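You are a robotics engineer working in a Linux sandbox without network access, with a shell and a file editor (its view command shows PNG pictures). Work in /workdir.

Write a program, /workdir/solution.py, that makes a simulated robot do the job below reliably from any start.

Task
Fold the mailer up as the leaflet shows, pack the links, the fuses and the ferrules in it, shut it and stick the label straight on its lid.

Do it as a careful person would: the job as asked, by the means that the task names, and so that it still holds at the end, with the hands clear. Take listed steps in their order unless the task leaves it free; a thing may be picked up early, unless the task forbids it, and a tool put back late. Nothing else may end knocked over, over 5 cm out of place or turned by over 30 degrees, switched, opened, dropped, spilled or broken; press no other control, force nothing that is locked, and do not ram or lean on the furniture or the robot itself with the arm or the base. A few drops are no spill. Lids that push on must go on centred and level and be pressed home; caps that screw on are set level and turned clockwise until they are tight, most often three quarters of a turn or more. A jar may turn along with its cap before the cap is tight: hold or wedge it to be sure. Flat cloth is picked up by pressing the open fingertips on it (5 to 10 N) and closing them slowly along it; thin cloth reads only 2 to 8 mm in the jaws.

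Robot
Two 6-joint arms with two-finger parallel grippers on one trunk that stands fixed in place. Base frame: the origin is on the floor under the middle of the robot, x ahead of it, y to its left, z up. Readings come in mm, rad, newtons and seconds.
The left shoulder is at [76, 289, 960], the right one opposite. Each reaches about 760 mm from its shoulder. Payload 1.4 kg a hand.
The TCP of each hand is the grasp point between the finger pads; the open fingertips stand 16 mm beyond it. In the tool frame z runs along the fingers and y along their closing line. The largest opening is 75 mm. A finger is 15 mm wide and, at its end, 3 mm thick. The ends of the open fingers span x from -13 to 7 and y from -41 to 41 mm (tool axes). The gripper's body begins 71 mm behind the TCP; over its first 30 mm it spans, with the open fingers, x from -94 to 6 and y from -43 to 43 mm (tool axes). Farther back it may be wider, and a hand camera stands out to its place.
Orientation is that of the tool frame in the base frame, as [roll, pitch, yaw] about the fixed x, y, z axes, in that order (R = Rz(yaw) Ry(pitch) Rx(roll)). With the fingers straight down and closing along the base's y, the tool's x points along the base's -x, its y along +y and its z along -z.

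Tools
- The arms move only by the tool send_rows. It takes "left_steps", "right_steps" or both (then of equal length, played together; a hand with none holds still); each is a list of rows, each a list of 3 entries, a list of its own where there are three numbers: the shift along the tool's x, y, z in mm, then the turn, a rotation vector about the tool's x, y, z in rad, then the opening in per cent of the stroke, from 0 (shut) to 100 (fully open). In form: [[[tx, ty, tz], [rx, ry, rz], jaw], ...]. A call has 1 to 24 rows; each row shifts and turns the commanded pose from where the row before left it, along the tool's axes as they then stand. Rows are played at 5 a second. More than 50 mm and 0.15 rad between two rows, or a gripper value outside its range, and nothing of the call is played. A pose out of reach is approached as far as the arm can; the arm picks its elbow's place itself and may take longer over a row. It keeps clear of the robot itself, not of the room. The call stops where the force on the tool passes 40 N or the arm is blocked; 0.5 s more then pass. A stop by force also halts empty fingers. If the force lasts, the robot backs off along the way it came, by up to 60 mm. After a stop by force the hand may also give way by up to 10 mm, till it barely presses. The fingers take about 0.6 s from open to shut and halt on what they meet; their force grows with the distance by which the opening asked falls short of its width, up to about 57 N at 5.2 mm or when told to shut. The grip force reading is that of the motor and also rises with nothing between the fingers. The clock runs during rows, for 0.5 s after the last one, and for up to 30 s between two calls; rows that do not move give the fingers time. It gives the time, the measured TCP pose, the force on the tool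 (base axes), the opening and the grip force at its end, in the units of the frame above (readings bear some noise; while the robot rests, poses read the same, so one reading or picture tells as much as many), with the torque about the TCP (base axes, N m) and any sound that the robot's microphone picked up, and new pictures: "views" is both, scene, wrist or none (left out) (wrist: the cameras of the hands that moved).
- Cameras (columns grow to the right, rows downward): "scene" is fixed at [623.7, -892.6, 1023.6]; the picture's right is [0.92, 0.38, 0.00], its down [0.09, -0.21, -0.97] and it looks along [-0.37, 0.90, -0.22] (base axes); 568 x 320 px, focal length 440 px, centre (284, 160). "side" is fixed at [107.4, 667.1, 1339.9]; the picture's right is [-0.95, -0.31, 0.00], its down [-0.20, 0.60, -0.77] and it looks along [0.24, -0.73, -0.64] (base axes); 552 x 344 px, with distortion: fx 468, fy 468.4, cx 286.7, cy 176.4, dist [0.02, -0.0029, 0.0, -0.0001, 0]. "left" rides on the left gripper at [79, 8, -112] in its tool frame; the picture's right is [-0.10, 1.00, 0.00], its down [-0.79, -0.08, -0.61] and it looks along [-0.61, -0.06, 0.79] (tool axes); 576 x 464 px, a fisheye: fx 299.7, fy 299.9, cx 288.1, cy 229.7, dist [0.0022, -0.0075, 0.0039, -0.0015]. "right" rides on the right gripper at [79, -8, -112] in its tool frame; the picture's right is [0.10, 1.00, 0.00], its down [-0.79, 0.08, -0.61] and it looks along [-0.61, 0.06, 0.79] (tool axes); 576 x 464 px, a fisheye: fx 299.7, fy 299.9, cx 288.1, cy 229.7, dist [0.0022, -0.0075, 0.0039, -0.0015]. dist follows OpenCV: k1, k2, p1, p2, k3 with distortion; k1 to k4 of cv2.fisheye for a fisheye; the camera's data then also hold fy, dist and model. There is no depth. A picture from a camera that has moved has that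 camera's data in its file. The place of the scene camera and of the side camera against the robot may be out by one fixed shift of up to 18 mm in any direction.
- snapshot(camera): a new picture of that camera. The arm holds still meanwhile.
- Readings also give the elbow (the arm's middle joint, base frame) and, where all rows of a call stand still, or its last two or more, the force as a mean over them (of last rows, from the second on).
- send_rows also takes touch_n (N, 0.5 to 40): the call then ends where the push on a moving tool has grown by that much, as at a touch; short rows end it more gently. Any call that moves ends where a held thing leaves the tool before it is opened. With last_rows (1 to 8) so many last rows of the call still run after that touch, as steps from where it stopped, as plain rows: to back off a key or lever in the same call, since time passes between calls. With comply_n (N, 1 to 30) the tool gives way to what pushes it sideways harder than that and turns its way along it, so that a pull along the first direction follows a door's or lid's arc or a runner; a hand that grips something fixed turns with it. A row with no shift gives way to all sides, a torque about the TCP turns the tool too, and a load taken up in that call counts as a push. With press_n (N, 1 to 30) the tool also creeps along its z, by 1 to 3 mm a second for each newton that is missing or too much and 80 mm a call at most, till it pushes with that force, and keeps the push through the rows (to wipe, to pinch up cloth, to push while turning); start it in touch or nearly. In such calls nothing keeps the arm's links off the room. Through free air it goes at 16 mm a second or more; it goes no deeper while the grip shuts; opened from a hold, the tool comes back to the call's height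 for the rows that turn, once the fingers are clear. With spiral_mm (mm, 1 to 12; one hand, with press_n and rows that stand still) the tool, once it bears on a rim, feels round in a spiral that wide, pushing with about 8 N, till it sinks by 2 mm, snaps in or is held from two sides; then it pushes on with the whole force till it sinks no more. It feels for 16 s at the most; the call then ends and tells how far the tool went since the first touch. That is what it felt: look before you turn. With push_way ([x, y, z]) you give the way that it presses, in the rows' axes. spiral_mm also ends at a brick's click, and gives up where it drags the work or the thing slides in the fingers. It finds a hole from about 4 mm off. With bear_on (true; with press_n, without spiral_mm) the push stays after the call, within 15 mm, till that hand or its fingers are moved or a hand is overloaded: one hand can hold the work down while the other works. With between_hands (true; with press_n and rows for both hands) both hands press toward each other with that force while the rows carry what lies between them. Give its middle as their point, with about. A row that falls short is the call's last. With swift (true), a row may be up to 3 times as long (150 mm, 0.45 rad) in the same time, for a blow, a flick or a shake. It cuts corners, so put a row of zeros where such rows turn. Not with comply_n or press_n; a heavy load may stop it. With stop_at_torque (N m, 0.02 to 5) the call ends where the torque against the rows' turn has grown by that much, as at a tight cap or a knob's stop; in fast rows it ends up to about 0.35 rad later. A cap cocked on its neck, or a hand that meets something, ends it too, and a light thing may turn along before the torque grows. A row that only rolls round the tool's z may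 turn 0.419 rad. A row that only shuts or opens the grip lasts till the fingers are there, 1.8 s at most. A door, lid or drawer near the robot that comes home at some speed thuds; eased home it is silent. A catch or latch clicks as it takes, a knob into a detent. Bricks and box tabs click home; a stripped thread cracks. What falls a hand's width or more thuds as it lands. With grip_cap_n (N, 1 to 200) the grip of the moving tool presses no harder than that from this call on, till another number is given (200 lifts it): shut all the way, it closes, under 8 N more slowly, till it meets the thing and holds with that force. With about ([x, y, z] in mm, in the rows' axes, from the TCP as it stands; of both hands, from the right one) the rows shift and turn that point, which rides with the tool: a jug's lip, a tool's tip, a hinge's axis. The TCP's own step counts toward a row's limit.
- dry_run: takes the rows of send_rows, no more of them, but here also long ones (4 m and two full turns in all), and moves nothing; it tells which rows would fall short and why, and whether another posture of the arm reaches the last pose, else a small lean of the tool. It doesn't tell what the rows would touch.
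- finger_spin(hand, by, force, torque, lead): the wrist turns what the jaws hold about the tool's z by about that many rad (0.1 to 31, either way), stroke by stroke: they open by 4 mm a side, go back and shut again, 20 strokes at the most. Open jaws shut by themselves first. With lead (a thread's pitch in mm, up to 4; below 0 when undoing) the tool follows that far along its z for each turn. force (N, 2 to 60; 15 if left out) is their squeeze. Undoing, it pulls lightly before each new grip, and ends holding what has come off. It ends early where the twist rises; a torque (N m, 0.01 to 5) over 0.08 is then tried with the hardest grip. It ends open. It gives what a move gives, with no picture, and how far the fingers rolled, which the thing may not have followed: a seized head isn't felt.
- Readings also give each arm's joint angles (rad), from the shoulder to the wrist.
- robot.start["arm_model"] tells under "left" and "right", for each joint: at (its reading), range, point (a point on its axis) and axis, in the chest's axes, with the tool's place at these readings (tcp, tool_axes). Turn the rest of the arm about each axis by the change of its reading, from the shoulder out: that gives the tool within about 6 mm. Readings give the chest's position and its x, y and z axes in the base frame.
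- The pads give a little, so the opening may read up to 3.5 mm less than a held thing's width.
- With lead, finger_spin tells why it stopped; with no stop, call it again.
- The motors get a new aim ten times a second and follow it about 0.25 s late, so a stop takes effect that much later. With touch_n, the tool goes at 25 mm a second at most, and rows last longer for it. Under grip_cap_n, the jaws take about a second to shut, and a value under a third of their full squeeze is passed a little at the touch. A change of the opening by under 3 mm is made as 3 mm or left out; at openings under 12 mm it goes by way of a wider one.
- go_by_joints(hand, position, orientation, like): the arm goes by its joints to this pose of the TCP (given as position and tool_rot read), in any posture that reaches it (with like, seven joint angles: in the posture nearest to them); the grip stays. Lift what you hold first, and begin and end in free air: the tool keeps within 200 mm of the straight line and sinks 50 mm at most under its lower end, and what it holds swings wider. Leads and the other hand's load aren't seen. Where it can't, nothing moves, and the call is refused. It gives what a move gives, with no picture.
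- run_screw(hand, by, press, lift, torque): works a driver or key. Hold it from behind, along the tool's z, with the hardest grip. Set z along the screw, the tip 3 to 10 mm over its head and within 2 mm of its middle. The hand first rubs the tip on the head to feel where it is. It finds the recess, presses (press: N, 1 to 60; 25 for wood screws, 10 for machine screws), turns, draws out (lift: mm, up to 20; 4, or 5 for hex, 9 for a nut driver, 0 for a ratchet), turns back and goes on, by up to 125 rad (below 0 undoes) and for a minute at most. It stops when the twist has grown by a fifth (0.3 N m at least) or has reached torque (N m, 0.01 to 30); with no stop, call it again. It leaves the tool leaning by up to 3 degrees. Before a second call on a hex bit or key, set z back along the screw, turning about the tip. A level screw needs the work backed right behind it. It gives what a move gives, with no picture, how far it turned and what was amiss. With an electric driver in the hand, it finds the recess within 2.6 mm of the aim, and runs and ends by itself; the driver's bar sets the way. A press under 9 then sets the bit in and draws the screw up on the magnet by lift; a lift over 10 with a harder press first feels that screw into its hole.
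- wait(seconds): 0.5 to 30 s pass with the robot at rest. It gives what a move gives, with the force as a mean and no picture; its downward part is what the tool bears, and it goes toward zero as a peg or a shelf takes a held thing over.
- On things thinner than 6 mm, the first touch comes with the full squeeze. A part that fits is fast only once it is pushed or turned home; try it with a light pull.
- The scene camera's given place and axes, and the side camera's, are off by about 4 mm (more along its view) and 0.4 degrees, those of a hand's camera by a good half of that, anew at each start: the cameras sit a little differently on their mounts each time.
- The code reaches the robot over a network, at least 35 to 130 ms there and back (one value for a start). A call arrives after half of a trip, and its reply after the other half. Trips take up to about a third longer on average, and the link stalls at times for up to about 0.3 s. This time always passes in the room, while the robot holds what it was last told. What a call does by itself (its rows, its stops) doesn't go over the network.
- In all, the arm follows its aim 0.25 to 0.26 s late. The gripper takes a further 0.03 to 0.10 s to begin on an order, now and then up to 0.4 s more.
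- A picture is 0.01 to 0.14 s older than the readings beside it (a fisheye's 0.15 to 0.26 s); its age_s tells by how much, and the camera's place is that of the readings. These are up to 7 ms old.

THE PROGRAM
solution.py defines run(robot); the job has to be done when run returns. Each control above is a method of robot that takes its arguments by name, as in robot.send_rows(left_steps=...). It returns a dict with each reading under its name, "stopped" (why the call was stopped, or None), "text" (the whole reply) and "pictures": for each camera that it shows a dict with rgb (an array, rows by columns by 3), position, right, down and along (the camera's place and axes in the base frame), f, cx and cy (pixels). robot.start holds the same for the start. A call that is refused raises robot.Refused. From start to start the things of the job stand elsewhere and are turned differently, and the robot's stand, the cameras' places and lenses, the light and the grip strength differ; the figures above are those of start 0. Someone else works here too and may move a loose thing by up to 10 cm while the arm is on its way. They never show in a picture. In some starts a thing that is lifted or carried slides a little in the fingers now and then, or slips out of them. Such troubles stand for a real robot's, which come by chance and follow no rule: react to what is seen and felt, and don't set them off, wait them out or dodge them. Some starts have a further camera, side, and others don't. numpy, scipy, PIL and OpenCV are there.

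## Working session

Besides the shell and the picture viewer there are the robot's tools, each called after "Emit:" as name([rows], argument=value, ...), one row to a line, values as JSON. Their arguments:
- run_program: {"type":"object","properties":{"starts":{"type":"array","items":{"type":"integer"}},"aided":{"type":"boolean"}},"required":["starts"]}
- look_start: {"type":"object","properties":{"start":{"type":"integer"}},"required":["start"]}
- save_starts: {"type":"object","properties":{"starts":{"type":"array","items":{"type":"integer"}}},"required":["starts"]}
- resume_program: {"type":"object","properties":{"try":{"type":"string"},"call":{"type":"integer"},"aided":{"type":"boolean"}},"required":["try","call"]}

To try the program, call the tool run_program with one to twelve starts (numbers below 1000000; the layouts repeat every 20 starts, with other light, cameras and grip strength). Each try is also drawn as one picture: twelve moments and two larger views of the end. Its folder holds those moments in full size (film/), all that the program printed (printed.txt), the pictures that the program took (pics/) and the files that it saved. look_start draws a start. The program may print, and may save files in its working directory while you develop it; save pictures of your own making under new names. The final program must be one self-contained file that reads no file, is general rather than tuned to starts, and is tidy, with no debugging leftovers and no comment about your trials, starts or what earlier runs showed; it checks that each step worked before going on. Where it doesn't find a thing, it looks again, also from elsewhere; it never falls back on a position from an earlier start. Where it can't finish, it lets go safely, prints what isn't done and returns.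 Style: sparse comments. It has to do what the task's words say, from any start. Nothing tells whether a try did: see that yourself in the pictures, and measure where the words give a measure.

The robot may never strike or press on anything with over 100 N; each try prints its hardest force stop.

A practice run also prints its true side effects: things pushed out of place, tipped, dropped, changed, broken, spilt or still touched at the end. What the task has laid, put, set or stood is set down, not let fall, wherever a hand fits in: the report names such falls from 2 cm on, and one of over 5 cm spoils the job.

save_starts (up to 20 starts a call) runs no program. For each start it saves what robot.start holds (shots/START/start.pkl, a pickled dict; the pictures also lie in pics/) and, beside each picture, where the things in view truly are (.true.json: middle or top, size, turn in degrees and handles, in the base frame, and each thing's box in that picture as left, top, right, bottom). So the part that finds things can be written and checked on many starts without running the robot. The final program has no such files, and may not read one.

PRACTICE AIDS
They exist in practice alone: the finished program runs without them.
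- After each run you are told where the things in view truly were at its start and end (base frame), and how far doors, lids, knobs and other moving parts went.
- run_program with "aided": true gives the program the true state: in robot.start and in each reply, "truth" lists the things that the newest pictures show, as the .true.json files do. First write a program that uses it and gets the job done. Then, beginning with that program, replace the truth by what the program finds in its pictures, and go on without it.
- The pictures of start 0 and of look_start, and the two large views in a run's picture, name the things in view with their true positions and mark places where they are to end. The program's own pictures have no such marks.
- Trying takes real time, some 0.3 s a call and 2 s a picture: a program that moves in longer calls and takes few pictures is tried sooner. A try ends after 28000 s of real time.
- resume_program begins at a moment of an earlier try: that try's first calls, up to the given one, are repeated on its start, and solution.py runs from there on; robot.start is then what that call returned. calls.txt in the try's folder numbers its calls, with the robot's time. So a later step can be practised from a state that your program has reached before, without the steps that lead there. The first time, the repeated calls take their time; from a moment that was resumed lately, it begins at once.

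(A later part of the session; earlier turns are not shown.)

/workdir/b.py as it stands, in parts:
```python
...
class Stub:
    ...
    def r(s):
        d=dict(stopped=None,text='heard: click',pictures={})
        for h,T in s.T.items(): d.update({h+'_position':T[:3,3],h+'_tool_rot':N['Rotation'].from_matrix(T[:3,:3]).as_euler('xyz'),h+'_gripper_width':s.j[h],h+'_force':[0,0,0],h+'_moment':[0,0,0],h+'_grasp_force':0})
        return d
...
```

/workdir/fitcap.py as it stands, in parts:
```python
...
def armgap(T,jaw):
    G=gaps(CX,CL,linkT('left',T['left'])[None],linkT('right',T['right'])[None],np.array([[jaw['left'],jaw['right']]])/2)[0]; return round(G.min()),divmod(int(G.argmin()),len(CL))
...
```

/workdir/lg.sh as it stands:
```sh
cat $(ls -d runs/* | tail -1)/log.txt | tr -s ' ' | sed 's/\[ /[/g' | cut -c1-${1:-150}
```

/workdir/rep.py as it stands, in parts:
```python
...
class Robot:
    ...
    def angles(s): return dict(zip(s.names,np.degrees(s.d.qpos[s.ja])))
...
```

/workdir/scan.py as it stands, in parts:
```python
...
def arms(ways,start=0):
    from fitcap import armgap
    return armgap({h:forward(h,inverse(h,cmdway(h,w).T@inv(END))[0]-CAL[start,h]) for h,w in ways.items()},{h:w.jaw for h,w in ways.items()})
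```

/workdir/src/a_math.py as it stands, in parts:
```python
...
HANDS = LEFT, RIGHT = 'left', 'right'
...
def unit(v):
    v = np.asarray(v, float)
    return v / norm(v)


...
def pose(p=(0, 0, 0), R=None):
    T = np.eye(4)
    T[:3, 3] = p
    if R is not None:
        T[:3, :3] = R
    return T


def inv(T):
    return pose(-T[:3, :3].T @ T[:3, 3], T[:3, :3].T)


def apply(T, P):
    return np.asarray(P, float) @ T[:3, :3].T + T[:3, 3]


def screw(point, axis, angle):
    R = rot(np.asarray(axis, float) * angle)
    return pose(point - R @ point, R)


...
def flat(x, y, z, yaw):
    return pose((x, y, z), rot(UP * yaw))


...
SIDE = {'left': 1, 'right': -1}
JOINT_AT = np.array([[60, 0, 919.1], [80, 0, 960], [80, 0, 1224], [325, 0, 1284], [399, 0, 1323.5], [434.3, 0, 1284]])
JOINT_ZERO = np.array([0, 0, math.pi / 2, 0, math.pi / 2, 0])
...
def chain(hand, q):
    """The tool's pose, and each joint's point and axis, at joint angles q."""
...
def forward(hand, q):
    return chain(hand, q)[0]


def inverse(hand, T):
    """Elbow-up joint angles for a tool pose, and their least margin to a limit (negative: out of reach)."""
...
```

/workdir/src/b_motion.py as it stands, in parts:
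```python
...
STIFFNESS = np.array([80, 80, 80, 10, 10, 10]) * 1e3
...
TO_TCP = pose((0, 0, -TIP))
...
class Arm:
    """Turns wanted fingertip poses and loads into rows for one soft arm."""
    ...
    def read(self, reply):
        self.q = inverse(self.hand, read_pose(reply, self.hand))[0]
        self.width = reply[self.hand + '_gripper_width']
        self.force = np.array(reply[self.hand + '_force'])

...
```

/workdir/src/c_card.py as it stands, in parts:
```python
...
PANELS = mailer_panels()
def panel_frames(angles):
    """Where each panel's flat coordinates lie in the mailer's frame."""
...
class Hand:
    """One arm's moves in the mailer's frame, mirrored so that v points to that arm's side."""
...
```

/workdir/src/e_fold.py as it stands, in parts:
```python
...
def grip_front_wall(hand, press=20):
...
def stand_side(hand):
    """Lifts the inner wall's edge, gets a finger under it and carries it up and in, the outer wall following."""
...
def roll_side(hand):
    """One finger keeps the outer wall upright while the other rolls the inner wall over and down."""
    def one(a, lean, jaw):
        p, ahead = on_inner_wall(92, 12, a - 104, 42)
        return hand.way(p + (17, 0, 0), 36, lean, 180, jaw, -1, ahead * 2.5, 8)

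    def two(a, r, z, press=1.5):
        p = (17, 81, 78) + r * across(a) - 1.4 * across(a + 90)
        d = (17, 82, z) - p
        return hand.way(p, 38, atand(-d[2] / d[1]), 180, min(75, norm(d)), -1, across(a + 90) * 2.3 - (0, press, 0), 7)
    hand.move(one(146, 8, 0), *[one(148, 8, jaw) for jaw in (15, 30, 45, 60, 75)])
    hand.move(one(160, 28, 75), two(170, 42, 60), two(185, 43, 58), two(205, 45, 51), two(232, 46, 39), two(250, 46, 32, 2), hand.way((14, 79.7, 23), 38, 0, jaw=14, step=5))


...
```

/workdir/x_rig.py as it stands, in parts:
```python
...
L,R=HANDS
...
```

Emit:
resume_program(try="076_start16", call=72, aided=true)

```text
start 16: the program ran to its end; ended at 283 s after 24 calls; force stops 0; side effects: mb box front is still touched; picture: runs/078_start16/film.png
truly, at the start (base frame, mm): mailer middle [324.0, 10.0, 721.0], turned -87.0 degrees; links middle [565.0, -179.0, 737.0], turned -4.0 degrees; mailer inside top [328.0, 10.0, 723.0], turned -87.0 degrees; fuses middle [560.0, -257.0, 737.0], turned -4.0 degrees; ferrules middle [554.0, -334.0, 737.0], turned -4.0 degrees; label middle [441.0, 424.0, 795.0], turned -91.0 degrees; mailer left outer wall middle [318.0, 129.0, 721.0], turned to -0.0 degrees (shut 90.0, open 0.0); mailer left wall top middle [316.0, 168.0, 721.0], turned to -0.0 degrees (shut 90.0, open 0.0); mailer left back ear middle [404.0, 117.0, 721.0], turned to 0.0 degrees (shut 90.0, open 0.0); mailer left front ear middle [233.0, 109.0, 721.0], turned to -0.0 degrees (shut 90.0, open 0.0); mailer left inner wall middle [314.0, 206.0, 721.0], turned to -0.0 degrees (shut 90.0, open 0.0); mailer back wall middle [411.0, 15.0, 721.0], turned to -0.0 degrees (shut 90.0, open 0.0); mailer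 front wall middle [237.0, 6.0, 721.0], turned to 0.0 degrees (shut 90.0, open 0.0); mailer left lid wing middle [491.0, 117.0, 721.0], turned to 0.0 degrees (shut 90.0, open 0.0); mailer lid middle [496.0, 19.0, 721.0], turned to -0.0 degrees (shut 90.0, open 0.0); mailer right outer wall middle [330.0, -109.0, 721.0], turned to -0.0 degrees (shut 90.0, open 0.0)
truly, at the end (base frame, mm): mailer middle [375.0, 24.0, 722.0], turned -87.0 degrees; links middle [565.0, -179.0, 737.0], turned -4.0 degrees; mailer inside top [379.0, 24.0, 723.0], turned -87.0 degrees; fuses middle [560.0, -257.0, 737.0], turned -4.0 degrees; ferrules middle [554.0, -334.0, 737.0], turned -4.0 degrees; label middle [441.0, 424.0, 795.0], turned -91.0 degrees; mailer right inner wall middle [380.0, -72.0, 797.0], turned to 68.6 degrees (shut 90.0, open 0.0); mailer front wall middle [324.0, 21.0, 757.0], turned to 90.9 degrees (shut 90.0, open 0.0); mailer left front ear middle [312.0, 122.0, 756.0], turned to -14.5 degrees (shut 90.0, open 0.0); mailer right lid wing middle [452.0, -70.0, 840.0], turned to 4.9 degrees (shut 90.0, open 0.0); mailer right wall top middle [382.0, -104.0, 780.0], turned to 38.0 degrees (shut 90.0, open 0.0); mailer right back ear middle [415.0, -55.0, 759.0], turned to 87.6 degrees (shut 90.0, open 0.0); mailer right front ear middle [351.0, -58.0, 755.0], turned to 89.5 degrees (shut 90.0, open 0.0); mailer right outer wall middle [381.0, -82.0, 749.0], turned to 51.0 degrees (shut 90.0, open 0.0); mailer lid middle [449.0, 28.0, 840.0], turned to 0.6 degrees (shut 90.0, open 0.0); mailer left outer wall middle [368.0, 143.0, 722.0], turned to 0.1 degrees (shut 90.0, open 0.0)
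truly, parts that move: mailer left outer wall turns from 90 (shut) to 0 (open) degrees: -0 at the start, -0 to 0.4 on the way, 0.1 at the end; mailer left wall top turns from 90 (shut) to 0 (open) degrees: -0 at the start, -0.1 to -0 on the way, -0.1 at the end; mailer left back ear turns from 90 (shut) to 0 (open) degrees: 0 at the start, -23.5 to 0 on the way, -23.5 at the end; mailer left front ear turns from 90 (shut) to 0 (open) degrees: -0 at the start, -14.5 to -0 on the way, -14.5 at the end; mailer left inner wall turns from 90 (shut) to 0 (open) degrees: -0 at the start, -0 to -0 on the way, -0 at the end; mailer back wall turns from 90 (shut) to 0 (open) degrees: -0 at the start, -0 to 92.7 on the way, 78.9 at the end; mailer front wall turns from 90 (shut) to 0 (open) degrees: 0 at the start, 0 to 92.7 on the way, 90.9 at the end; mailer left lid wing turns from 90 (shut) to 0 (open) degrees: 0 at the start, 0 to 0 on the way, 0 at the end
```

```bash
cd /workdir && ./lg.sh
```

```text
73 nudge_back_wall r e1,-1,1 F-6,1,1 b19,18,8,114,-28,1
74 nudge_back_wall r e-1,0,0 F0,-1,0 b2,-12,4,23,-5,1 box0,0,0,3 front=93 back=93 Rwing=6
75 nudge_back_wall r e-1,0,-1 F5,-1,-2 b-16,-6,-17,-68,21,-14 Rwing=1
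76 run r e2,1,2 F5,0,0 b-4,-12,-13,-114,10,-23
77 stand_side r e-2,1,-1 F-3,0,0 b-3,18,4,68,-14,-6
78 pin r e0,1,1 F-1,1,1 b-5,5,19,11,-23,-3
79 pin r e-2,-2,-1 F0,1,6 b-2,0,-1,9,-14,-5 front=90
80 pin r e-1,2,0 F-4,-11,7 l e0,2,-2 F-1,3,20 b-1,11,14,84,-5,-6 b7,3,1,-7,-19,10
81 pin r e-1,-1,-7 F3,-2,0 b-6,-13,-9,-80,14,0 Rtop=13 Rinner=54
82 pin r e0,-1,0 F0,-1,-1 l e-1,4,-3 F1,-1,17 b-3,-7,-2,5,14,-10 b5,11,-4,-31,15,3 Rtop=-1 Rinner=24
83 stand_side r e-1,-1,-1 F-1,-2,0 b-4,6,12,16,21,-5
85 stand_side r e4,-4,-1 F-2,-4,1 b-7,10,9,74,3,-20 box4,14,4,0 Rwing=5 Router=81 Rtop=9 Rinner=44
86 roll_side r e-2,10,0 F1,2,1 b-7,-24,10,-56,-24,2 Router=89 Rtop=13 Rinner=59
87 roll_side r e7,1,9 F-5,-4,6 b-5,13,17,83,19,-11 back=78 RfrontE=90 RbackE=90 Rtop=52 Rinner=122
88 latch_side r e8,2,6 F-1,-3,8 b-4,5,5,12,4,0
89 latch_side r e9,3,5 F1,2,8 b-7,4,2,16,22,-6 Rinner=119
90 latch_side r e6,1,5 F-2,2,25 b-2,-2,0,9,4,-7 Rtop=61 Rinner=112
91 latch_side r e10,1,5 F1,5,5 b-2,-17,1,-6,-5,10
92 latch_side r e6,-1,5 F0,3,23 b-9,7,6,11,18,-6
93 latch_side r e9,-1,5 F1,5,4 b-7,-7,8,23,-3,2 Rtop=64
94 latch_side r e6,-2,5 F-2,6,24 b-1,5,4,16,11,-5 Rtop=67 Rinner=106
95 latch_side r e2,2,0 F-2,0,0 b-2,-13,12,43,-19,4 Rtop=54 Rinner=101
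96 latch_side r e0,1,-2 F0,0,-2 b-8,-11,-2,32,-9,-6 Router=51 Rtop=38 Rinner=69
TROUBLE the right tab did not click home
```

```bash
cd /workdir && ls runs/078*/pics runs/078*/film | tr '\n' ' '; cat mont.py; tail -26 runs/078*/calls.txt | cut -c1-90
```

```text
runs/078_start16/film: 00_214s.png 01_214s.png 02_228s.png 03_228s.png 04_242s.png 05_242s.png 06_258s.png 07_258s.png 08_273s.png 09_273s.png 10_283s.png 11_283s.png  runs/078_start16/pics: 101_right.json 101_right.png 104_right.json 104_right.png 113_left.json 113_left.png 113_right.json 113_right.png 116_right.json 116_right.png 129_right.json 129_right.png import sys, cv2, numpy as np
# usage: mont.py out cols scale [crop x0,y0,x1,y1|-] [rot] files...
out, cols, sc, crop, rot = sys.argv[1], int(sys.argv[2]), float(sys.argv[3]), sys.argv[4], int(sys.argv[5])
ims=[]
for f in sys.argv[6:]:
    im=cv2.imread(f)
    if crop!='-':
        x0,y0,x1,y1=map(int,crop.split(',')); im=im[y0:y1,x0:x1]
    if rot: im=im[::-1,::-1]
    im=cv2.resize(im,None,fx=sc,fy=sc,interpolation=cv2.INTER_CUBIC if sc>1 else cv2.INTER_AREA)
    cv2.putText(im,f.split('/')[-1][:-4],(3,12),0,0.4,(0,255,255),1)
    ims.append(im)
h=max(i.shape[0] for i in ims); w=max(i.shape[1] for i in ims)
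ims=[np.pad(i,((0,h-i.shape[0]),(0,w-i.shape[1]),(0,0))) for i in ims]
while len(ims)%cols: ims.append(np.zeros_like(ims[0]))
cv2.imwrite(out,np.vstack([np.hstack(ims[i:i+cols]) for i in range(0,len(ims),cols)]))
71 214.0 s wait
72 217.0 s send_rows
73 221.5 s send_rows
74 224.8 s send_rows
75 227.8 s send_rows
76 230.4 s send_rows
77 232.6 s send_rows
78 233.9 s send_rows
79 236.1 s send_rows
80 238.5 s send_rows
81 242.5 s send_rows
82 244.3 s send_rows
83 247.7 s send_rows
84 253.1 s send_rows
85 255.0 s send_rows
86 257.6 s send_rows
87 261.9 s send_rows
88 263.7 s send_rows
89 265.3 s send_rows
90 268.1 s send_rows
91 270.4 s send_rows
92 273.2 s send_rows
93 275.6 s send_rows
94 278.4 s send_rows
95 281.4 s send_rows
96 283.2 s send_rows
```

View /workdir/runs/078_start16/film.png

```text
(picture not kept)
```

```bash
cd /workdir && cat scan.py | cut -c1-220; sed -n 1,22p x_card.py | cut -c1-260; cat geo.py | cut -c1-200
```

```text
from d import *
FP=np.array([(0,2,-3.5),(16,4.5,-13),(30,7,-22),(50,15,-38),(68,23,-62),(76,23.5,-94),(87,23.5,-94)])
def _grid(P,st=5):
    P=np.array(P,float); G=np.stack(np.meshgrid(np.arange(P[:,0].min(),P[:,0].max(),st),np.arange(P[:,1].min(),P[:,1].max(),st)),-1).reshape(-1,2)
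    G=G[[cv2.pointPolygonTest(np.float32(P),tuple(map(float,p)),False)>0 for p in G]]
    Ed=np.vstack([np.linspace(a,b,int(np.linalg.norm(a-b)/2)+2) for a,b in zip(P,np.roll(P,1,0))]); G=np.vstack([G.reshape(-1,2),Ed]); return np.c_[G,np.zeros(len(G))]
GRID={n:_grid(PAN[n][4]) for n in PAN}
def frames(ang):
    F={'base':np.eye(4)}
    for n,(par,at,ax,_,_) in PAN.items():
        if par: F[n]=F[par]@screw(np.array([*at,0.]),np.array([*ax,0.]),D(ang(n)))
    return F
def card(M,**A):
    def ang(n):
        a=0
        for k,v in A.items():
            if k.replace('_',' ') in n and not(k=='lid' and n!='lid'): a=v
        return a
    F=frames(ang); return {n:apply(M@F[n],GRID[n]) for n in PAN}
def seg(P,a,b): t=np.clip((P-a)@(b-a)/((b-a)@(b-a)),0,1); return np.linalg.norm(P-a-t[:,None]*(b-a),axis=1)
def box(P,c,h): q=abs(P-c)-h; return np.linalg.norm(np.maximum(q,0),axis=1)+np.minimum(q.max(1),0)
def cyl(P,a,b,r):
    e=unit(b-a); t=(P-a)@e; q=np.c_[np.linalg.norm(P-a-t[:,None]*e,axis=1)-r,abs(t-np.linalg.norm(b-a)/2)-np.linalg.norm(b-a)/2]; return np.linalg.norm(np.maximum(q,0),axis=1)+np.minimum(q.max(1),0)
def links(h,T):
    q,mg=inverse(h,T); A=pose((0,300*SIDE[h],0)); ways=np.array([[0,0,-SIDE[h]],[0,1,0],[0,1,0],[0,1,0]],float); out=[]
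    for at,w,a in zip(JOINT_AT,ways,q-JOINT_ZERO): A=A@screw(at,w,a); out.append(A)
    return apply(out[2],[(140,0,1284),(325,0,1284)]),apply(out[3],[(399,0,1320),(399,0,1380)]),apply(out[3],[(325,0,1284),(399,0,1330)]),mg
def sdf(h,w,P,tip=12):
    T=w.T@inv(END); Q=apply(inv(T),P); d=16-Q[:,2]; y=abs(Q[:,1])-w.jaw/2; fo,mo,li,mg=links(h,T); A=np.array
    q=np.c_[np.maximum(tip-d,d-87),np.maximum(Q[:,0]-6,(np.interp(d,FP[:,0],FP[:,2])-Q[:,0])*.75),np.maximum(-y,(y-np.interp(d,FP[:,0],FP[:,1]))*.95)]
    return {'finger':np.linalg.norm(np.maximum(q,0),axis=1)+np.minimum(q.max(1),0),'palm':box(Q,(-44,0,-82),(50,42,11)),'neck':cyl(Q,A([-44,0,-90.]),A([-44,0,-190.]),29),'camera':np.minimum(box(Q,(84,8*SIDE[h],-118),(12,
def skin(h,w):
    T=w.T@inv(END); fo,mo,li,mg=links(h,T); j=w.jaw/2
    P=[(x,s*(j+t),16-d) for d,t,x0 in FP for x in (x0,(x0+6)/2,6) for s in (1,-1)]+[(x,y,z) for x in (-94,-44,6) for y in (-42,0,42) for z in (-71,-93)]+[(84+a,8*SIDE[h]+b,-118+c) for a in (-12,12) for b in (-12,12) for 
    B=np.vstack([apply(T,[(-44,0,z) for z in range(-110,-171,-20)]),np.linspace(mo[0],mo[0]+(mo[1]-mo[0])*.7,3),np.linspace(*li,3)]); F=np.linspace(*fo,8)
    return np.vstack([apply(T,P),B,F]),np.r_[np.zeros(len(P)),np.full(len(B)+len(F),30)],mg
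def least(ways,C,skip=(),tip=12,n=1):
    o=[]; names=[k for k in C if k not in skip]; P=np.vstack([C[k] for k in names]); who=np.repeat(names,[len(C[k]) for k in names]); S={h:skin(h,w) for h,w in ways.items()}
    for h,w in ways.items():
        for k,v in sdf(h,w,P,tip).items(): i=v.argmin(); o.append((v[i]-1.4,h[0].upper()+k+'/'+who[i].replace('left ','L').replace('right ','R').replace(' wall','')))
        Q,rad,mg=S[h]; o+=[(mg*200,h[0]+'joint'),((box(Q,(72,0,825),(100,400,35))-rad)[:-8].min()-12,h[0]+'slab'),((Q[:,2]-rad)[18:].min()-720,h[0]+'table')]
    if len(ways)>1: o.append((arms(ways)[0]-15,'arms'))
    o=[(round(a),b) for a,b in sorted(o)]; return o[0] if n==1 else o[:n]
def rig(x=372,y=0,yaw=0):
    g=Rig.__new__(Rig); g.M=flat(x,y,721.4,D(yaw)); return g
def cmdway(h,w):
    q,m=inverse(h,w.T@inv(END)); _,PP,AA=chain(h,q)
    return w._replace(T=forward(h,q+np.cross(AA,w.T[:3,3]-PP)@w.force/1000/KP)@END)
def arms(ways,start=0):
    from fitcap import armgap
    return armgap({h:forward(h,inverse(h,cmdway(h,w).T@inv(END))[0]-CAL[start,h]) for h,w in ways.items()},{h:w.jaw for h,w in ways.items()})
def mir(P): return [(u,-v) for u,v in P]
def rect(u0,u1,v0,v1): return [(u0,v0),(u1,v0),(u1,v1),(u0,v1)]
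EAR=[(54.5,79.9),(57,127),(104,127),(119,103),(120.5,79.9)]
WING=[(125.5,72),(127,85),(131,95),(142,111),(155,124),(167,134),(194,134),(216,72)]
TUCK=[(222.4,68),(268,66.5),(281,61),(287,47)]
PAN={'base':(None,None,None,0,rect(-51.5,51.5,-83.1,83.1)),
 'front wall':('base',(-51.5,0),(0,1),160,rect(-122.4,-51.5,-79.9,79.9)),
 'back wall':('base',(51.5,0),(0,-1),160,rect(51.5,122.4,-79.9,79.9)),
 'lid':('back wall',(122.4,0),(0,-1),144,rect(122.4,222.4,-72,72)),
 'tuck flap':('lid',(222.4,0),(0,-1),136,TUCK+mir(TUCK)[::-1])}
for n,s in (('left',1),('right',-1)):
    m=lambda P,a=1:[(a*u,s*v) for u,v in P]
    PAN.update({n+' front ear':('front wall',(0,s*79.9),(s,0),66,m(EAR,-1)),n+' back ear':('back wall',(0,s*79.9),(s,0),66,m(EAR)),
     n+' lid wing':('lid',(0,s*72),(s,0),90,m(WING)),n+' outer wall':('base',(0,s*83.1),(s,0),105,m(rect(-52.8,52.8,83.1,154.2))),
     n+' wall top':(n+' outer wall',(0,s*154.2),(s,0),97,m(rect(-48.5,48.5,154.2,161.1))),
     n+' inner wall':(n+' wall top',(0,s*161.1),(s,0),97,m([(-48.3,161.1),(48.3,161.1),(45.5,230),(-45.5,230)]))})

def hinge_frame(name,ang):
    par,at,ax,_,_=PAN[name]
    return np.eye(4) if par is None else hinge_frame(par,ang)@screw(np.array([*at,0.]),np.array([*ax,0.]),D(ang.get(name,0)))
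_d=np.arange(0,88,2.); _t=np.interp(_d,(0,16,30,50,68,87),(2,4.5,7,15,23,23.5)); _x=np.interp(_d,(0,16,30,50,68,76),(-3.5,-13,-22,-38,-62,-94))
SKIN=np.array([(x,y*t,-d,y) for d,t,x0 in zip(_d,_t,_x) for x in np.linspace(x0,6,5) for y in (1,-1)])
import numpy as np, cv2, json, pickle
from scipy.spatial.transform import Rotation as Rot
def loadpic(f):
    c=json.load(open(f[:-4]+'.json')); c['rgb']=cv2.imread(f)[:,:,::-1].copy(); return c
def camT(c):
    T=np.eye(4); U,_,Vt=np.linalg.svd(np.c_[c['right'],c['down'],c['along']]); T[:3,:3]=U@Vt; T[:3,3]=c['position']; return T
def proj(c,P):
    x,y,z=P[...,0],P[...,1],P[...,2]
    if c.get('model')=='fisheye':
        r=np.hypot(x,y)+1e-9; t=np.arctan2(r,z); k=c['dist']; t2=t*t
        s=t*(1+t2*(k[0]+t2*(k[1]+t2*(k[2]+t2*k[3]))))/r
        a,b=x*s,y*s
    else:
        z=np.maximum(z,1e-3); a,b=x/z,y/z
        if 'dist' in c:
            k=c['dist']; r2=np.minimum(a*a+b*b,2); s=1+r2*(k[0]+r2*(k[1]+r2*k[4]))
            a,b=a*s+2*k[2]*a*b+k[3]*(r2+2*a*a), b*s+k[2]*(r2+2*b*b)+2*k[3]*a*b
    return np.stack([c['cx']+c['f']*a,c['cy']+c.get('fy',c['f'])*b],-1)
def ap(T,P): return P@T[:3,:3].T+T[:3,3]
def Tz(x,y,z,yaw):
    T=np.eye(4); T[:3,:3]=Rot.from_euler('z',yaw).as_matrix(); T[:3,3]=x,y,z; return T
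def rect(c,Tcm,s=2,u=(-160,300),v=(-260,260),z=0):
    U,V=np.meshgrid(np.arange(u[1],u[0],-1/s),np.arange(v[1],v[0],-1/s),indexing='ij')
    px=proj(c,ap(Tcm,np.stack([U,V,U*0+z],-1))).astype(np.float32)
    return cv2.remap(c['rgb'],px[...,0],px[...,1],cv2.INTER_CUBIC)
```

```bash
cd /workdir && grep -n "^def sdf" -A3 scan.py | cut -c200-700; cat fitcap.py | cut -c1-260 | head -22
```

```text
(84,8*SIDE[h],-118),(12,12,12)),seg(Q,A([-20,0,-118.]),A([79,8*SIDE[h],-118.]))-4),'motor':np.minimum(cyl(P,*mo,30),seg(P,*li)-28),'fore':seg(P,*fo)-30}
exec(open('src/a_math.py').read()); import pickle
from scipy.optimize import least_squares
def linkT(h,T):
    q=inverse(h,T)[0]; s=SIDE[h]; ways=np.array([[0,0,-s],[0,1,0],[0,1,0],[0,1,0],[0,0,s],[-s,0,0]],float); A=pose((0,300*s,0)); out=[]
    for at,w,a in zip(JOINT_AT,ways,q-JOINT_ZERO): A=A@screw(at,w,a); out.append(A@np.diag([1,s,1,1]))
    out[5]=T@np.diag([1,s,1,1]); return np.array(out)
B=[b for b in pickle.load(open('st/bound.pkl','rb')) if b[2] and 'other' in b[4]]
TL=np.array([linkT('left',T if h=='left' else np.array(A)) for h,T,A,*_ in B]); TR=np.array([linkT('right',T if h=='right' else np.array(A)) for h,T,A,*_ in B]); J=np.array([b[3] for b in B])/2
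def segd(p,q,a,b):
    u,v,w=q-p,b-a,p-a; d=lambda x,y:(x*y).sum(-1); A,Bb,C,Dd,E=d(u,u)+1e-6,d(u,v),d(v,v)+1e-6,d(u,w),d(v,w)
    s=np.clip((Bb*E-C*Dd)/(A*C-Bb*Bb+1e-6),0,1); t=np.clip((Bb*s+E)/C,0,1); s=np.clip((Bb*t-Dd)/A,0,1); return np.linalg.norm(w+s[...,None]*u-t[...,None]*v,axis=-1)
INIT=[(2,140,0,1284,325,0,1284,32),(2,80,0,1224,140,0,1284,35),(3,325,0,1284,399,0,1330,30),(3,399,0,1320,399,0,1365,33),(4,399,0,1284,434,0,1284,32),(5,-44,0,-90,-44,0,-150,30),(5,-44,-25,-85,-44,25,-85,25),(5,-80,-30,-82,-80,30,-82,15),(5,-8,-30,-82,-8,30,-8
def world(X,T,j,li):
    P=[]
    for x,l in zip(X,li):
        E=np.broadcast_to(x[:6].reshape(2,3),(len(T),2,3)).copy()
        if l>5: E[...,1]=(E[...,1]+j[:,None])*(1 if l==6 else -1)
        M=T[:,min(l,5)]; P.append(np.einsum('nij,nkj->nki',M[:,:3,:3],E)+M[:,None,:3,3])
    return np.stack(P,1)
def gaps(x,li,TL=TL,TR=TR,J=J):
    X=x.reshape(-1,7); A=world(X,TL,J[:,0],li)[:,:,None]; C=world(X,TR,J[:,1],li)[:,None]
    return (segd(A[...,0,:],A[...,1,:],C[...,0,:],C[...,1,:])-X[:,6,None]-X[:,6]).reshape(len(TL),-1)
```

```bash
cd /workdir && sed -n 23,31p fitcap.py | cut -c1-300; cat > clr.py <<'E'
# design aid: clearances of ways against the card. from clr import *; g=rig(); ...
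import glob,sys,pickle
exec(''.join(open(f).read() for f in sorted(glob.glob('/workdir/src/[a-f]_*.py'))))
np.set_printoptions(precision=1,suppress=True,linewidth=170)
FP=np.array([(0,2,-3.5),(16,4.5,-13),(30,7,-22),(50,15,-38),(68,23,-62),(76,23.5,-94),(87,23.5,-94)])
def _grid(P,st=5):
    P=np.array(P,float); G=np.stack(np.meshgrid(np.arange(P[:,0].min(),P[:,0].max(),st),np.arange(P[:,1].min(),P[:,1].max(),st)),-1).reshape(-1,2)
    G=G[[cv2.pointPolygonTest(np.float32(P),tuple(map(float,p)),False)>0 for p in G]]
    Ed=np.vstack([np.linspace(a,b,int(norm(a-b)/2)+2) for a,b in zip(P,np.roll(P,1,0))]); G=np.vstack([G.reshape(-1,2),Ed]); return np.c_[G,np.zeros(len(G))]
GRID={n:_grid(p.outline) for n,p in PANELS.items()}
def ang(**A):
    o={}
    for k,v in A.items():
        for n in PANELS:
            if k.replace('_',' ') in n and not(k=='lid' and n!='lid'): o[n]=v
    return o
BOXED=dict(wall=90,ear=90)
def card(M,A): F=panel_frames(A); return {n:apply(M@F[n],GRID[n]) for n in PANELS}
def seg(P,a,b): t=np.clip((P-a)@(b-a)/((b-a)@(b-a)),0,1); return norm(P-a-t[:,None]*(b-a),axis=1)
def box(P,c,h): q=abs(P-c)-h; return norm(np.maximum(q,0),axis=1)+np.minimum(q.max(1),0)
def cyl(P,a,b,r):
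    e=unit(b-a); t=(P-a)@e; q=np.c_[norm(P-a-t[:,None]*e,axis=1)-r,abs(t-norm(b-a)/2)-norm(b-a)/2]; return norm(np.maximum(q,0),axis=1)+np.minimum(q.max(1),0)
def links(h,T):
    q,mg=inverse(h,T); A=pose((0,300*SIDE[h],0)); ways=np.array([[0,0,-SIDE[h]],[0,1,0],[0,1,0],[0,1,0]],float); out=[]
    for at,w,a in zip(JOINT_AT,ways,q-JOINT_ZERO): A=A@screw(at,w,a); out.append(A)
    return apply(out[2],[(140,0,1284),(325,0,1284)]),apply(out[3],[(399,0,1320),(399,0,1380)]),apply(out[3],[(325,0,1284),(399,0,1330)]),mg
def sdf(h,w,P,tip=0):
    T=w.T@TO_TCP; Q=apply(inv(T),P); d=16-Q[:,2]; y=abs(Q[:,1])-w.jaw/2; fo,mo,li,mg=links(h,T); A=np.array
    q=np.c_[np.maximum(tip-d,d-87),np.maximum(Q[:,0]-6,(np.interp(d,FP[:,0],FP[:,2])-Q[:,0])*.75),np.maximum(-y,(y-np.interp(d,FP[:,0],FP[:,1]))*.95)]
    return {'finger':norm(np.maximum(q,0),axis=1)+np.minimum(q.max(1),0),'palm':np.minimum(box(Q,(-44,0,-82),(50,42,11)),box(Q,(-82,0,-84),(12,62,10))),'neck':cyl(Q,A([-44,0,-90.]),A([-44,0,-190.]),29),
      'camera':np.minimum(box(Q,(84,8*SIDE[h],-118),(12,12,12)),seg(Q,A([-20,0,-118.]),A([79,8*SIDE[h],-118.]))-4),'motor':np.minimum(cyl(P,*mo,30),seg(P,*li)-28),'fore':seg(P,*fo)-30}
def skin(h,w):
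    T=w.T@TO_TCP; fo,mo,li,mg=links(h,T); j=w.jaw/2
    P=[(x,s*(j+t),16-d) for d,t,x0 in FP for x in (x0,(x0+6)/2,6) for s in (1,-1)]+[(x,y,z) for x in (-94,-44,6) for y in (-42,0,42) for z in (-71,-93)]+[(-94,y,-84) for y in (-62,62)]+[(84+a,8*SIDE[h]+b,-118+c) for a in (-12,12) for b in (-12,12) for c in (-12,12)]
    B=np.vstack([apply(T,[(-44,0,z) for z in range(-110,-171,-20)]),np.linspace(mo[0],mo[0]+(mo[1]-mo[0])*.7,3),np.linspace(*li,3)]); F=np.linspace(*fo,8)
    return np.vstack([apply(T,P),B,F]),np.r_[np.zeros(len(P)),np.full(len(B)+len(F),30)],mg
def sh(n): return n.replace('left ','L').replace('right ','R').replace(' wall','').replace('lid w','w').replace(' flap','')
def cmd(h,w):
    q=inverse(h,w.T@TO_TCP)[0]; _,P,A=chain(h,q); return forward(h,q+(np.cross(A,w.T[:3,3]-P)@w.load[:3]+A@w.load[3:])/STIFFNESS)
def least(ways,C,skip=(),tip=0,n=3):
    o=[]; names=[k for k in C if not any(s in k for s in skip)]; P=np.vstack([C[k] for k in names]); who=np.repeat(names,[len(C[k]) for k in names])
    for h,w in ways.items():
        for k,v in sdf(h,w,P,tip).items(): i=v.argmin(); o.append((v[i]-1.4,h[0].upper()+k+'/'+sh(who[i])))
        Q,rad,mg=skin(h,w); o+=[(mg*200,h[0]+'joint'),((box(Q,(72,0,825),(100,400,35))-rad)[:-8].min()-12,h[0]+'slab'),((Q[:,2]-rad)[18:].min()-720,h[0]+'table')]
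    if len(ways)>1:
        from fitcap import armgap
        o.append((armgap({h:cmd(h,w) for h,w in ways.items()},{h:w.jaw for h,w in ways.items()})-15,'arms'))
    o=[(round(a),b) for a,b in sorted(o)]; return o[0] if n==1 else ' '.join(f'{b}:{a}' for a,b in o[:n])
class G:
    def __init__(s,x=372,y=0,yaw=0,**A):
        s.box=flat(x,y,721.4,math.radians(yaw)); s.angles={n:0 for n in PANELS}|ang(**A); s.heard='click'; s.skip=(); s.quiet=0
        s.arms={h:Arm(h,{h+'_position':(322,300*SIDE[h],938),h+'_tool_rot':(math.pi,0,math.pi),h+'_gripper_width':0,h+'_force':(0,0,0)}) for h in HANDS}; s.hands={h:Hand(s,h) for h in HANDS}
    def aim(s,h): return s.arms[h].aim
    def wait(s,t): pass
    def look(s,*a): pass
    def need(s,n,lo,hi=0): return max(s.angles[n],lo)
    def move(s,paths,*a,**k):
        C=card(s.box,s.angles)
        for h,W in paths.items():
            for w in W:
                s.arms[h].aim=w
                if not s.quiet: print('  ',least({k:a.aim for k,a in s.arms.items()},C,s.skip))
        if not s.quiet: print('-')
def draw(ways,C,out='v/a.png',views=((0,2),(1,2),(1,0)),at=(400,0,830),k=1.1,size=400):
    ims=[]
    for a,b in views:
        im=np.full((size,size,3),255,np.uint8); f=lambda P:np.int32(np.c_[size/2+(P[:,a]-at[a])*k*(1 if a==0 else -1),size/2-(P[:,b]-at[b])*k])
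        for n,P in C.items():
            for p in f(P): cv2.circle(im,tuple(map(int,p)),0,(40,110,170))
        for h,w in ways:
            Q,rad,_=skin(h,w); c=(200,0,0) if h==LEFT else (0,0,200)
            for i in (0,1): cv2.polylines(im,[cv2.convexHull(f(Q[i:18:2]))]+[cv2.convexHull(f(Q[12+i:42:2]))],True,c)
            cv2.polylines(im,[cv2.convexHull(f(Q[42:62])),cv2.convexHull(f(Q[62:70]))],True,c)
            for p in f(Q[70:]): cv2.circle(im,tuple(map(int,p)),int(30*k),c)
        ims.append(im)
    cv2.imwrite(out,np.hstack(ims))
E
python3 -c "
from clr import *
g=G(front_wall=90,back_wall=90,right_back_ear=90,right_front_ear=90); L,R=g.hands.values(); g.quiet=1; L.arm.width=0; grip_front_wall(L); g.quiet=0; g.angles['right inner wall']=24; g.skip=('inner','outer','top','ear','front')
stand_side(R); roll_side(R)" | tail -32
```

```text
def armgap(T,jaw):
    G=gaps(CX,CL,linkT('left',T['left'])[None],linkT('right',T['right'])[None],np.array([[jaw['left'],jaw['right']]])/2)[0]; return round(G.min()),divmod(int(G.argmin()),len(CL))
CX,CL=pickle.load(open('st/caps.pkl','rb'))
if __name__=='__main__':
    li=[i[0] for i in INIT]; x0=np.array([i[1:] for i in INIT],float).ravel(); x=x0
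    for tau in (10,5,2,.7):
        f=lambda x:np.r_[(lambda G:(G*(w:=np.exp(-(G-G.min(1,keepdims=True))/tau))).sum(1)/w.sum(1))(gaps(x,li)),(x-x0)*.08]
        x=least_squares(f,x,loss='soft_l1',f_scale=3,max_nfev=14).x; print(np.percentile(gaps(x,li).min(1),[0,2,10,50,90,98,100]))
    print(np.c_[li,x.reshape(-1,7),np.bincount(np.ravel(np.divmod(gaps(x,li).argmin(1),len(li))),minlength=len(li))]); pickle.dump((x,li),open('st/caps.pkl','wb'))Traceback (most recent call last):
  File "<string>", line 4, in <module>
    stand_side(R); roll_side(R)
    ~~~~~~~~~~^^^
  File "<string>", line 532, in stand_side
  File "<string>", line 406, in reach
  File "<string>", line 403, in move
  File "/workdir/clr.py", line 62, in move
    if not s.quiet: print('  ',least({k:a.aim for k,a in s.arms.items()},C,s.skip))
                               ~~~~~^^^^^^^^^^^^^^^^^^^^^^^^^^^^^^^^^^^^^^^^^^^^^^
  File "/workdir/clr.py", line 47, in least
    o.append((armgap({h:cmd(h,w) for h,w in ways.items()},{h:w.jaw for h,w in ways.items()})-15,'arms'))
              ~~~~~~~~~~~~~~~~~~~~~~~~~~~~~~~~~~~~~~~~~~~~~~~~~~~~~~~~~~~~~~~~~~~~~~~~~~~~~~^~~
TypeError: unsupported operand type(s) for -: 'tuple' and 'int'
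```

```bash
cd /workdir && sed -i "s/for h,w in ways.items()})-15,'arms'/for h,w in ways.items()})[0]-15,'arms'/" clr.py && python3 -c "
from clr import *
g=G(front_wall=90,back_wall=90,right_back_ear=90,right_front_ear=90); L,R=g.hands.values(); g.quiet=1; L.arm.width=0; grip_front_wall(L); g.quiet=0; g.angles['right inner wall']=24; g.skip=('inner','outer','top','ear','front')
stand_side(R); roll_side(R)" | tail -29
```

```text
   Lmotor/tuck:17 Lpalm/lid:40 Lfinger/bottom:43
-
   Lmotor/tuck:17 Lpalm/lid:40 Lfinger/bottom:43
   Lmotor/tuck:17 Lpalm/lid:40 Lfinger/bottom:43
   Lmotor/tuck:17 Lpalm/lid:40 Lfinger/bottom:43
   Lmotor/tuck:17 Lpalm/lid:40 Lfinger/bottom:43
-
   Lmotor/tuck:17 Lpalm/lid:40 Lfinger/bottom:43
   Lmotor/tuck:17 Lpalm/lid:40 Lfinger/bottom:43
   Lmotor/tuck:17 Lpalm/lid:40 Lfinger/bottom:43
   Lmotor/tuck:17 Rfinger/Rwing:36 Lpalm/lid:40
   Lmotor/tuck:17 Rpalm/tuck:34 Rfinger/Rwing:37
   Rpalm/tuck:14 Lmotor/tuck:17 Rfinger/tuck:25
-
   Rfinger/tuck:1 Rpalm/tuck:8 Lmotor/tuck:17
   Rfinger/tuck:1 Rpalm/tuck:8 Lmotor/tuck:17
   Rfinger/tuck:1 Rpalm/tuck:8 Lmotor/tuck:17
   Rfinger/tuck:1 Rpalm/tuck:8 Lmotor/tuck:17
   Rfinger/tuck:1 Rpalm/tuck:8 Lmotor/tuck:17
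   Rfinger/tuck:1 Rpalm/tuck:8 Lmotor/tuck:17
-
   Rfinger/tuck:3 Rpalm/tuck:11 Lmotor/tuck:17
   Rpalm/tuck:10 Rfinger/tuck:13 Lmotor/tuck:17
   Rfinger/tuck:2 Rpalm/tuck:8 Lmotor/tuck:17
   Rfinger/tuck:4 Rpalm/tuck:11 Lmotor/tuck:17
   Rfinger/lid:5 Rpalm/lid:12 Lmotor/tuck:17
   Rfinger/Rwing:5 Rpalm/Rwing:12 Lmotor/tuck:17
   Rfinger/Rwing:8 Rpalm/lid:16 Lmotor/tuck:17
-
```

```bash
cd /workdir && cat >> x_dev.py <<'E'
def stepwise(g):
    "every way a call of its own, with pictures"
    g.keepon=1; old=g.move
    def move(paths,*a,**k):
        if len(paths)>1 or g.depth: return old(paths,*a,**k)
        (h,W),=paths.items(); last=None
        for w in W: old({h:[w]},*a,**k)
    g.move=move
E
python3 - <<'E'
p='/workdir/src/e_fold.py'; s=open(p).read()
s=s.replace('''    hand.move(one(146, 8, 0), *[one(148, 8, jaw) for jaw in (15, 30, 45, 60, 75)])''','''    if not getattr(hand.job,'skip',0): hand.move(one(146, 8, 0), *[one(148, 8, jaw) for jaw in (15, 30, 45, 60, 75)])''')
open(p,'w').write(s)
E
python3 b.py 16 "g.skip=1; stepwise(g); roll_side(R)" 078 86
```

```text
(no output)
```

Emit:
resume_program(try="078_start16", call=86, aided=true)

```text
start 16: the program ran to its end; ended at 270 s after 9 calls; force stops 0; side effects: mb box front is still touched; mb box right side is still touched; mb box right inner is still touched; picture: runs/079_start16/film.png
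truly, at the start (base frame, mm): mailer middle [324.0, 10.0, 721.0], turned -87.0 degrees; links middle [565.0, -179.0, 737.0], turned -4.0 degrees; mailer inside top [328.0, 10.0, 723.0], turned -87.0 degrees; fuses middle [560.0, -257.0, 737.0], turned -4.0 degrees; ferrules middle [554.0, -334.0, 737.0], turned -4.0 degrees; label middle [441.0, 424.0, 795.0], turned -91.0 degrees; mailer left outer wall middle [318.0, 129.0, 721.0], turned to -0.0 degrees (shut 90.0, open 0.0); mailer left wall top middle [316.0, 168.0, 721.0], turned to -0.0 degrees (shut 90.0, open 0.0); mailer left back ear middle [404.0, 117.0, 721.0], turned to 0.0 degrees (shut 90.0, open 0.0); mailer left front ear middle [233.0, 109.0, 721.0], turned to -0.0 degrees (shut 90.0, open 0.0); mailer left inner wall middle [314.0, 206.0, 721.0], turned to -0.0 degrees (shut 90.0, open 0.0); mailer back wall middle [411.0, 15.0, 721.0], turned to -0.0 degrees (shut 90.0, open 0.0); mailer front wall middle [237.0, 6.0, 721.0], turned to 0.0 degrees (shut 90.0, open 0.0); mailer left lid wing middle [491.0, 117.0, 721.0], turned to 0.0 degrees (shut 90.0, open 0.0); mailer lid middle [496.0, 19.0, 721.0], turned to -0.0 degrees (shut 90.0, open 0.0); mailer right outer wall middle [330.0, -109.0, 721.0], turned to -0.0 degrees (shut 90.0, open 0.0)
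truly, at the end (base frame, mm): mailer middle [375.0, 23.0, 721.0], turned -87.0 degrees; links middle [565.0, -179.0, 737.0], turned -4.0 degrees; mailer inside top [379.0, 24.0, 723.0], turned -87.0 degrees; fuses middle [560.0, -257.0, 737.0], turned -4.0 degrees; ferrules middle [554.0, -334.0, 737.0], turned -4.0 degrees; label middle [441.0, 424.0, 795.0], turned -91.0 degrees; mailer right inner wall middle [380.0, -50.0, 762.0], turned to 122.0 degrees (shut 90.0, open 0.0); mailer right outer wall middle [380.0, -60.0, 757.0], turned to 90.4 degrees (shut 90.0, open 0.0); mailer right back ear middle [416.0, -54.0, 760.0], turned to 90.0 degrees (shut 90.0, open 0.0); mailer right wall top middle [380.0, -57.0, 795.0], turned to 50.9 degrees (shut 90.0, open 0.0); mailer right front ear middle [352.0, -58.0, 755.0], turned to 90.7 degrees (shut 90.0, open 0.0); mailer front wall middle [325.0, 20.0, 757.0], turned to 91.1 degrees (shut 90.0, open 0.0); mailer left front ear middle [313.0, 122.0, 756.0], turned to -14.5 degrees (shut 90.0, open 0.0); mailer back wall middle [434.0, 27.0, 756.0], turned to 77.7 degrees (shut 90.0, open 0.0); mailer right lid wing middle [455.0, -70.0, 839.0], turned to 4.9 degrees (shut 90.0, open 0.0); mailer left outer wall middle [369.0, 142.0, 722.0], turned to 0.2 degrees (shut 90.0, open 0.0)
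truly, parts that move: mailer left outer wall turns from 90 (shut) to 0 (open) degrees: -0 at the start, -0 to 0.4 on the way, 0.2 at the end; mailer left wall top turns from 90 (shut) to 0 (open) degrees: -0 at the start, -0.1 to -0 on the way, -0.1 at the end; mailer left back ear turns from 90 (shut) to 0 (open) degrees: 0 at the start, -23.5 to 0 on the way, -23.5 at the end; mailer left front ear turns from 90 (shut) to 0 (open) degrees: -0 at the start, -14.5 to -0 on the way, -14.5 at the end; mailer left inner wall turns from 90 (shut) to 0 (open) degrees: -0 at the start, -0 to -0 on the way, -0 at the end; mailer back wall turns from 90 (shut) to 0 (open) degrees: -0 at the start, -0 to 92.7 on the way, 77.7 at the end; mailer front wall turns from 90 (shut) to 0 (open) degrees: 0 at the start, 0 to 92.7 on the way, 91.1 at the end; mailer left lid wing turns from 90 (shut) to 0 (open) degrees: 0 at the start, 0 to 0 on the way, 0 at the end
```

```bash
cd /workdir && ./lg.sh; python3 mont.py v/a.png 4 0.55 - 1 runs/079*/pics/*right.png
```

```text
87 roll_side r e-4,4,-2 F0,1,4 back=78 Router=86 Rinner=70
88 roll_side r e-5,-2,-3 F-1,-2,6 Router=91 Rinner=77
89 roll_side r e-2,-3,-4 F-2,-2,2 Rinner=92
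90 roll_side r e-1,-4,-3 F-2,-2,2 Rinner=114
91 roll_side r e0,-4,1 F-4,-4,5 RfrontE=95 RbackE=90 Rtop=16 Rinner=132
 ! 92 stopped in row 2 (right hand): the held thing left the tool; the commanded pose is now the measured one
94 roll_side r e2,-3,1 F-2,-3,4 RfrontE=91 Rtop=43 Rinner=123
95 roll_side r e6,1,8 F-2,-3,4 Rtop=51
```

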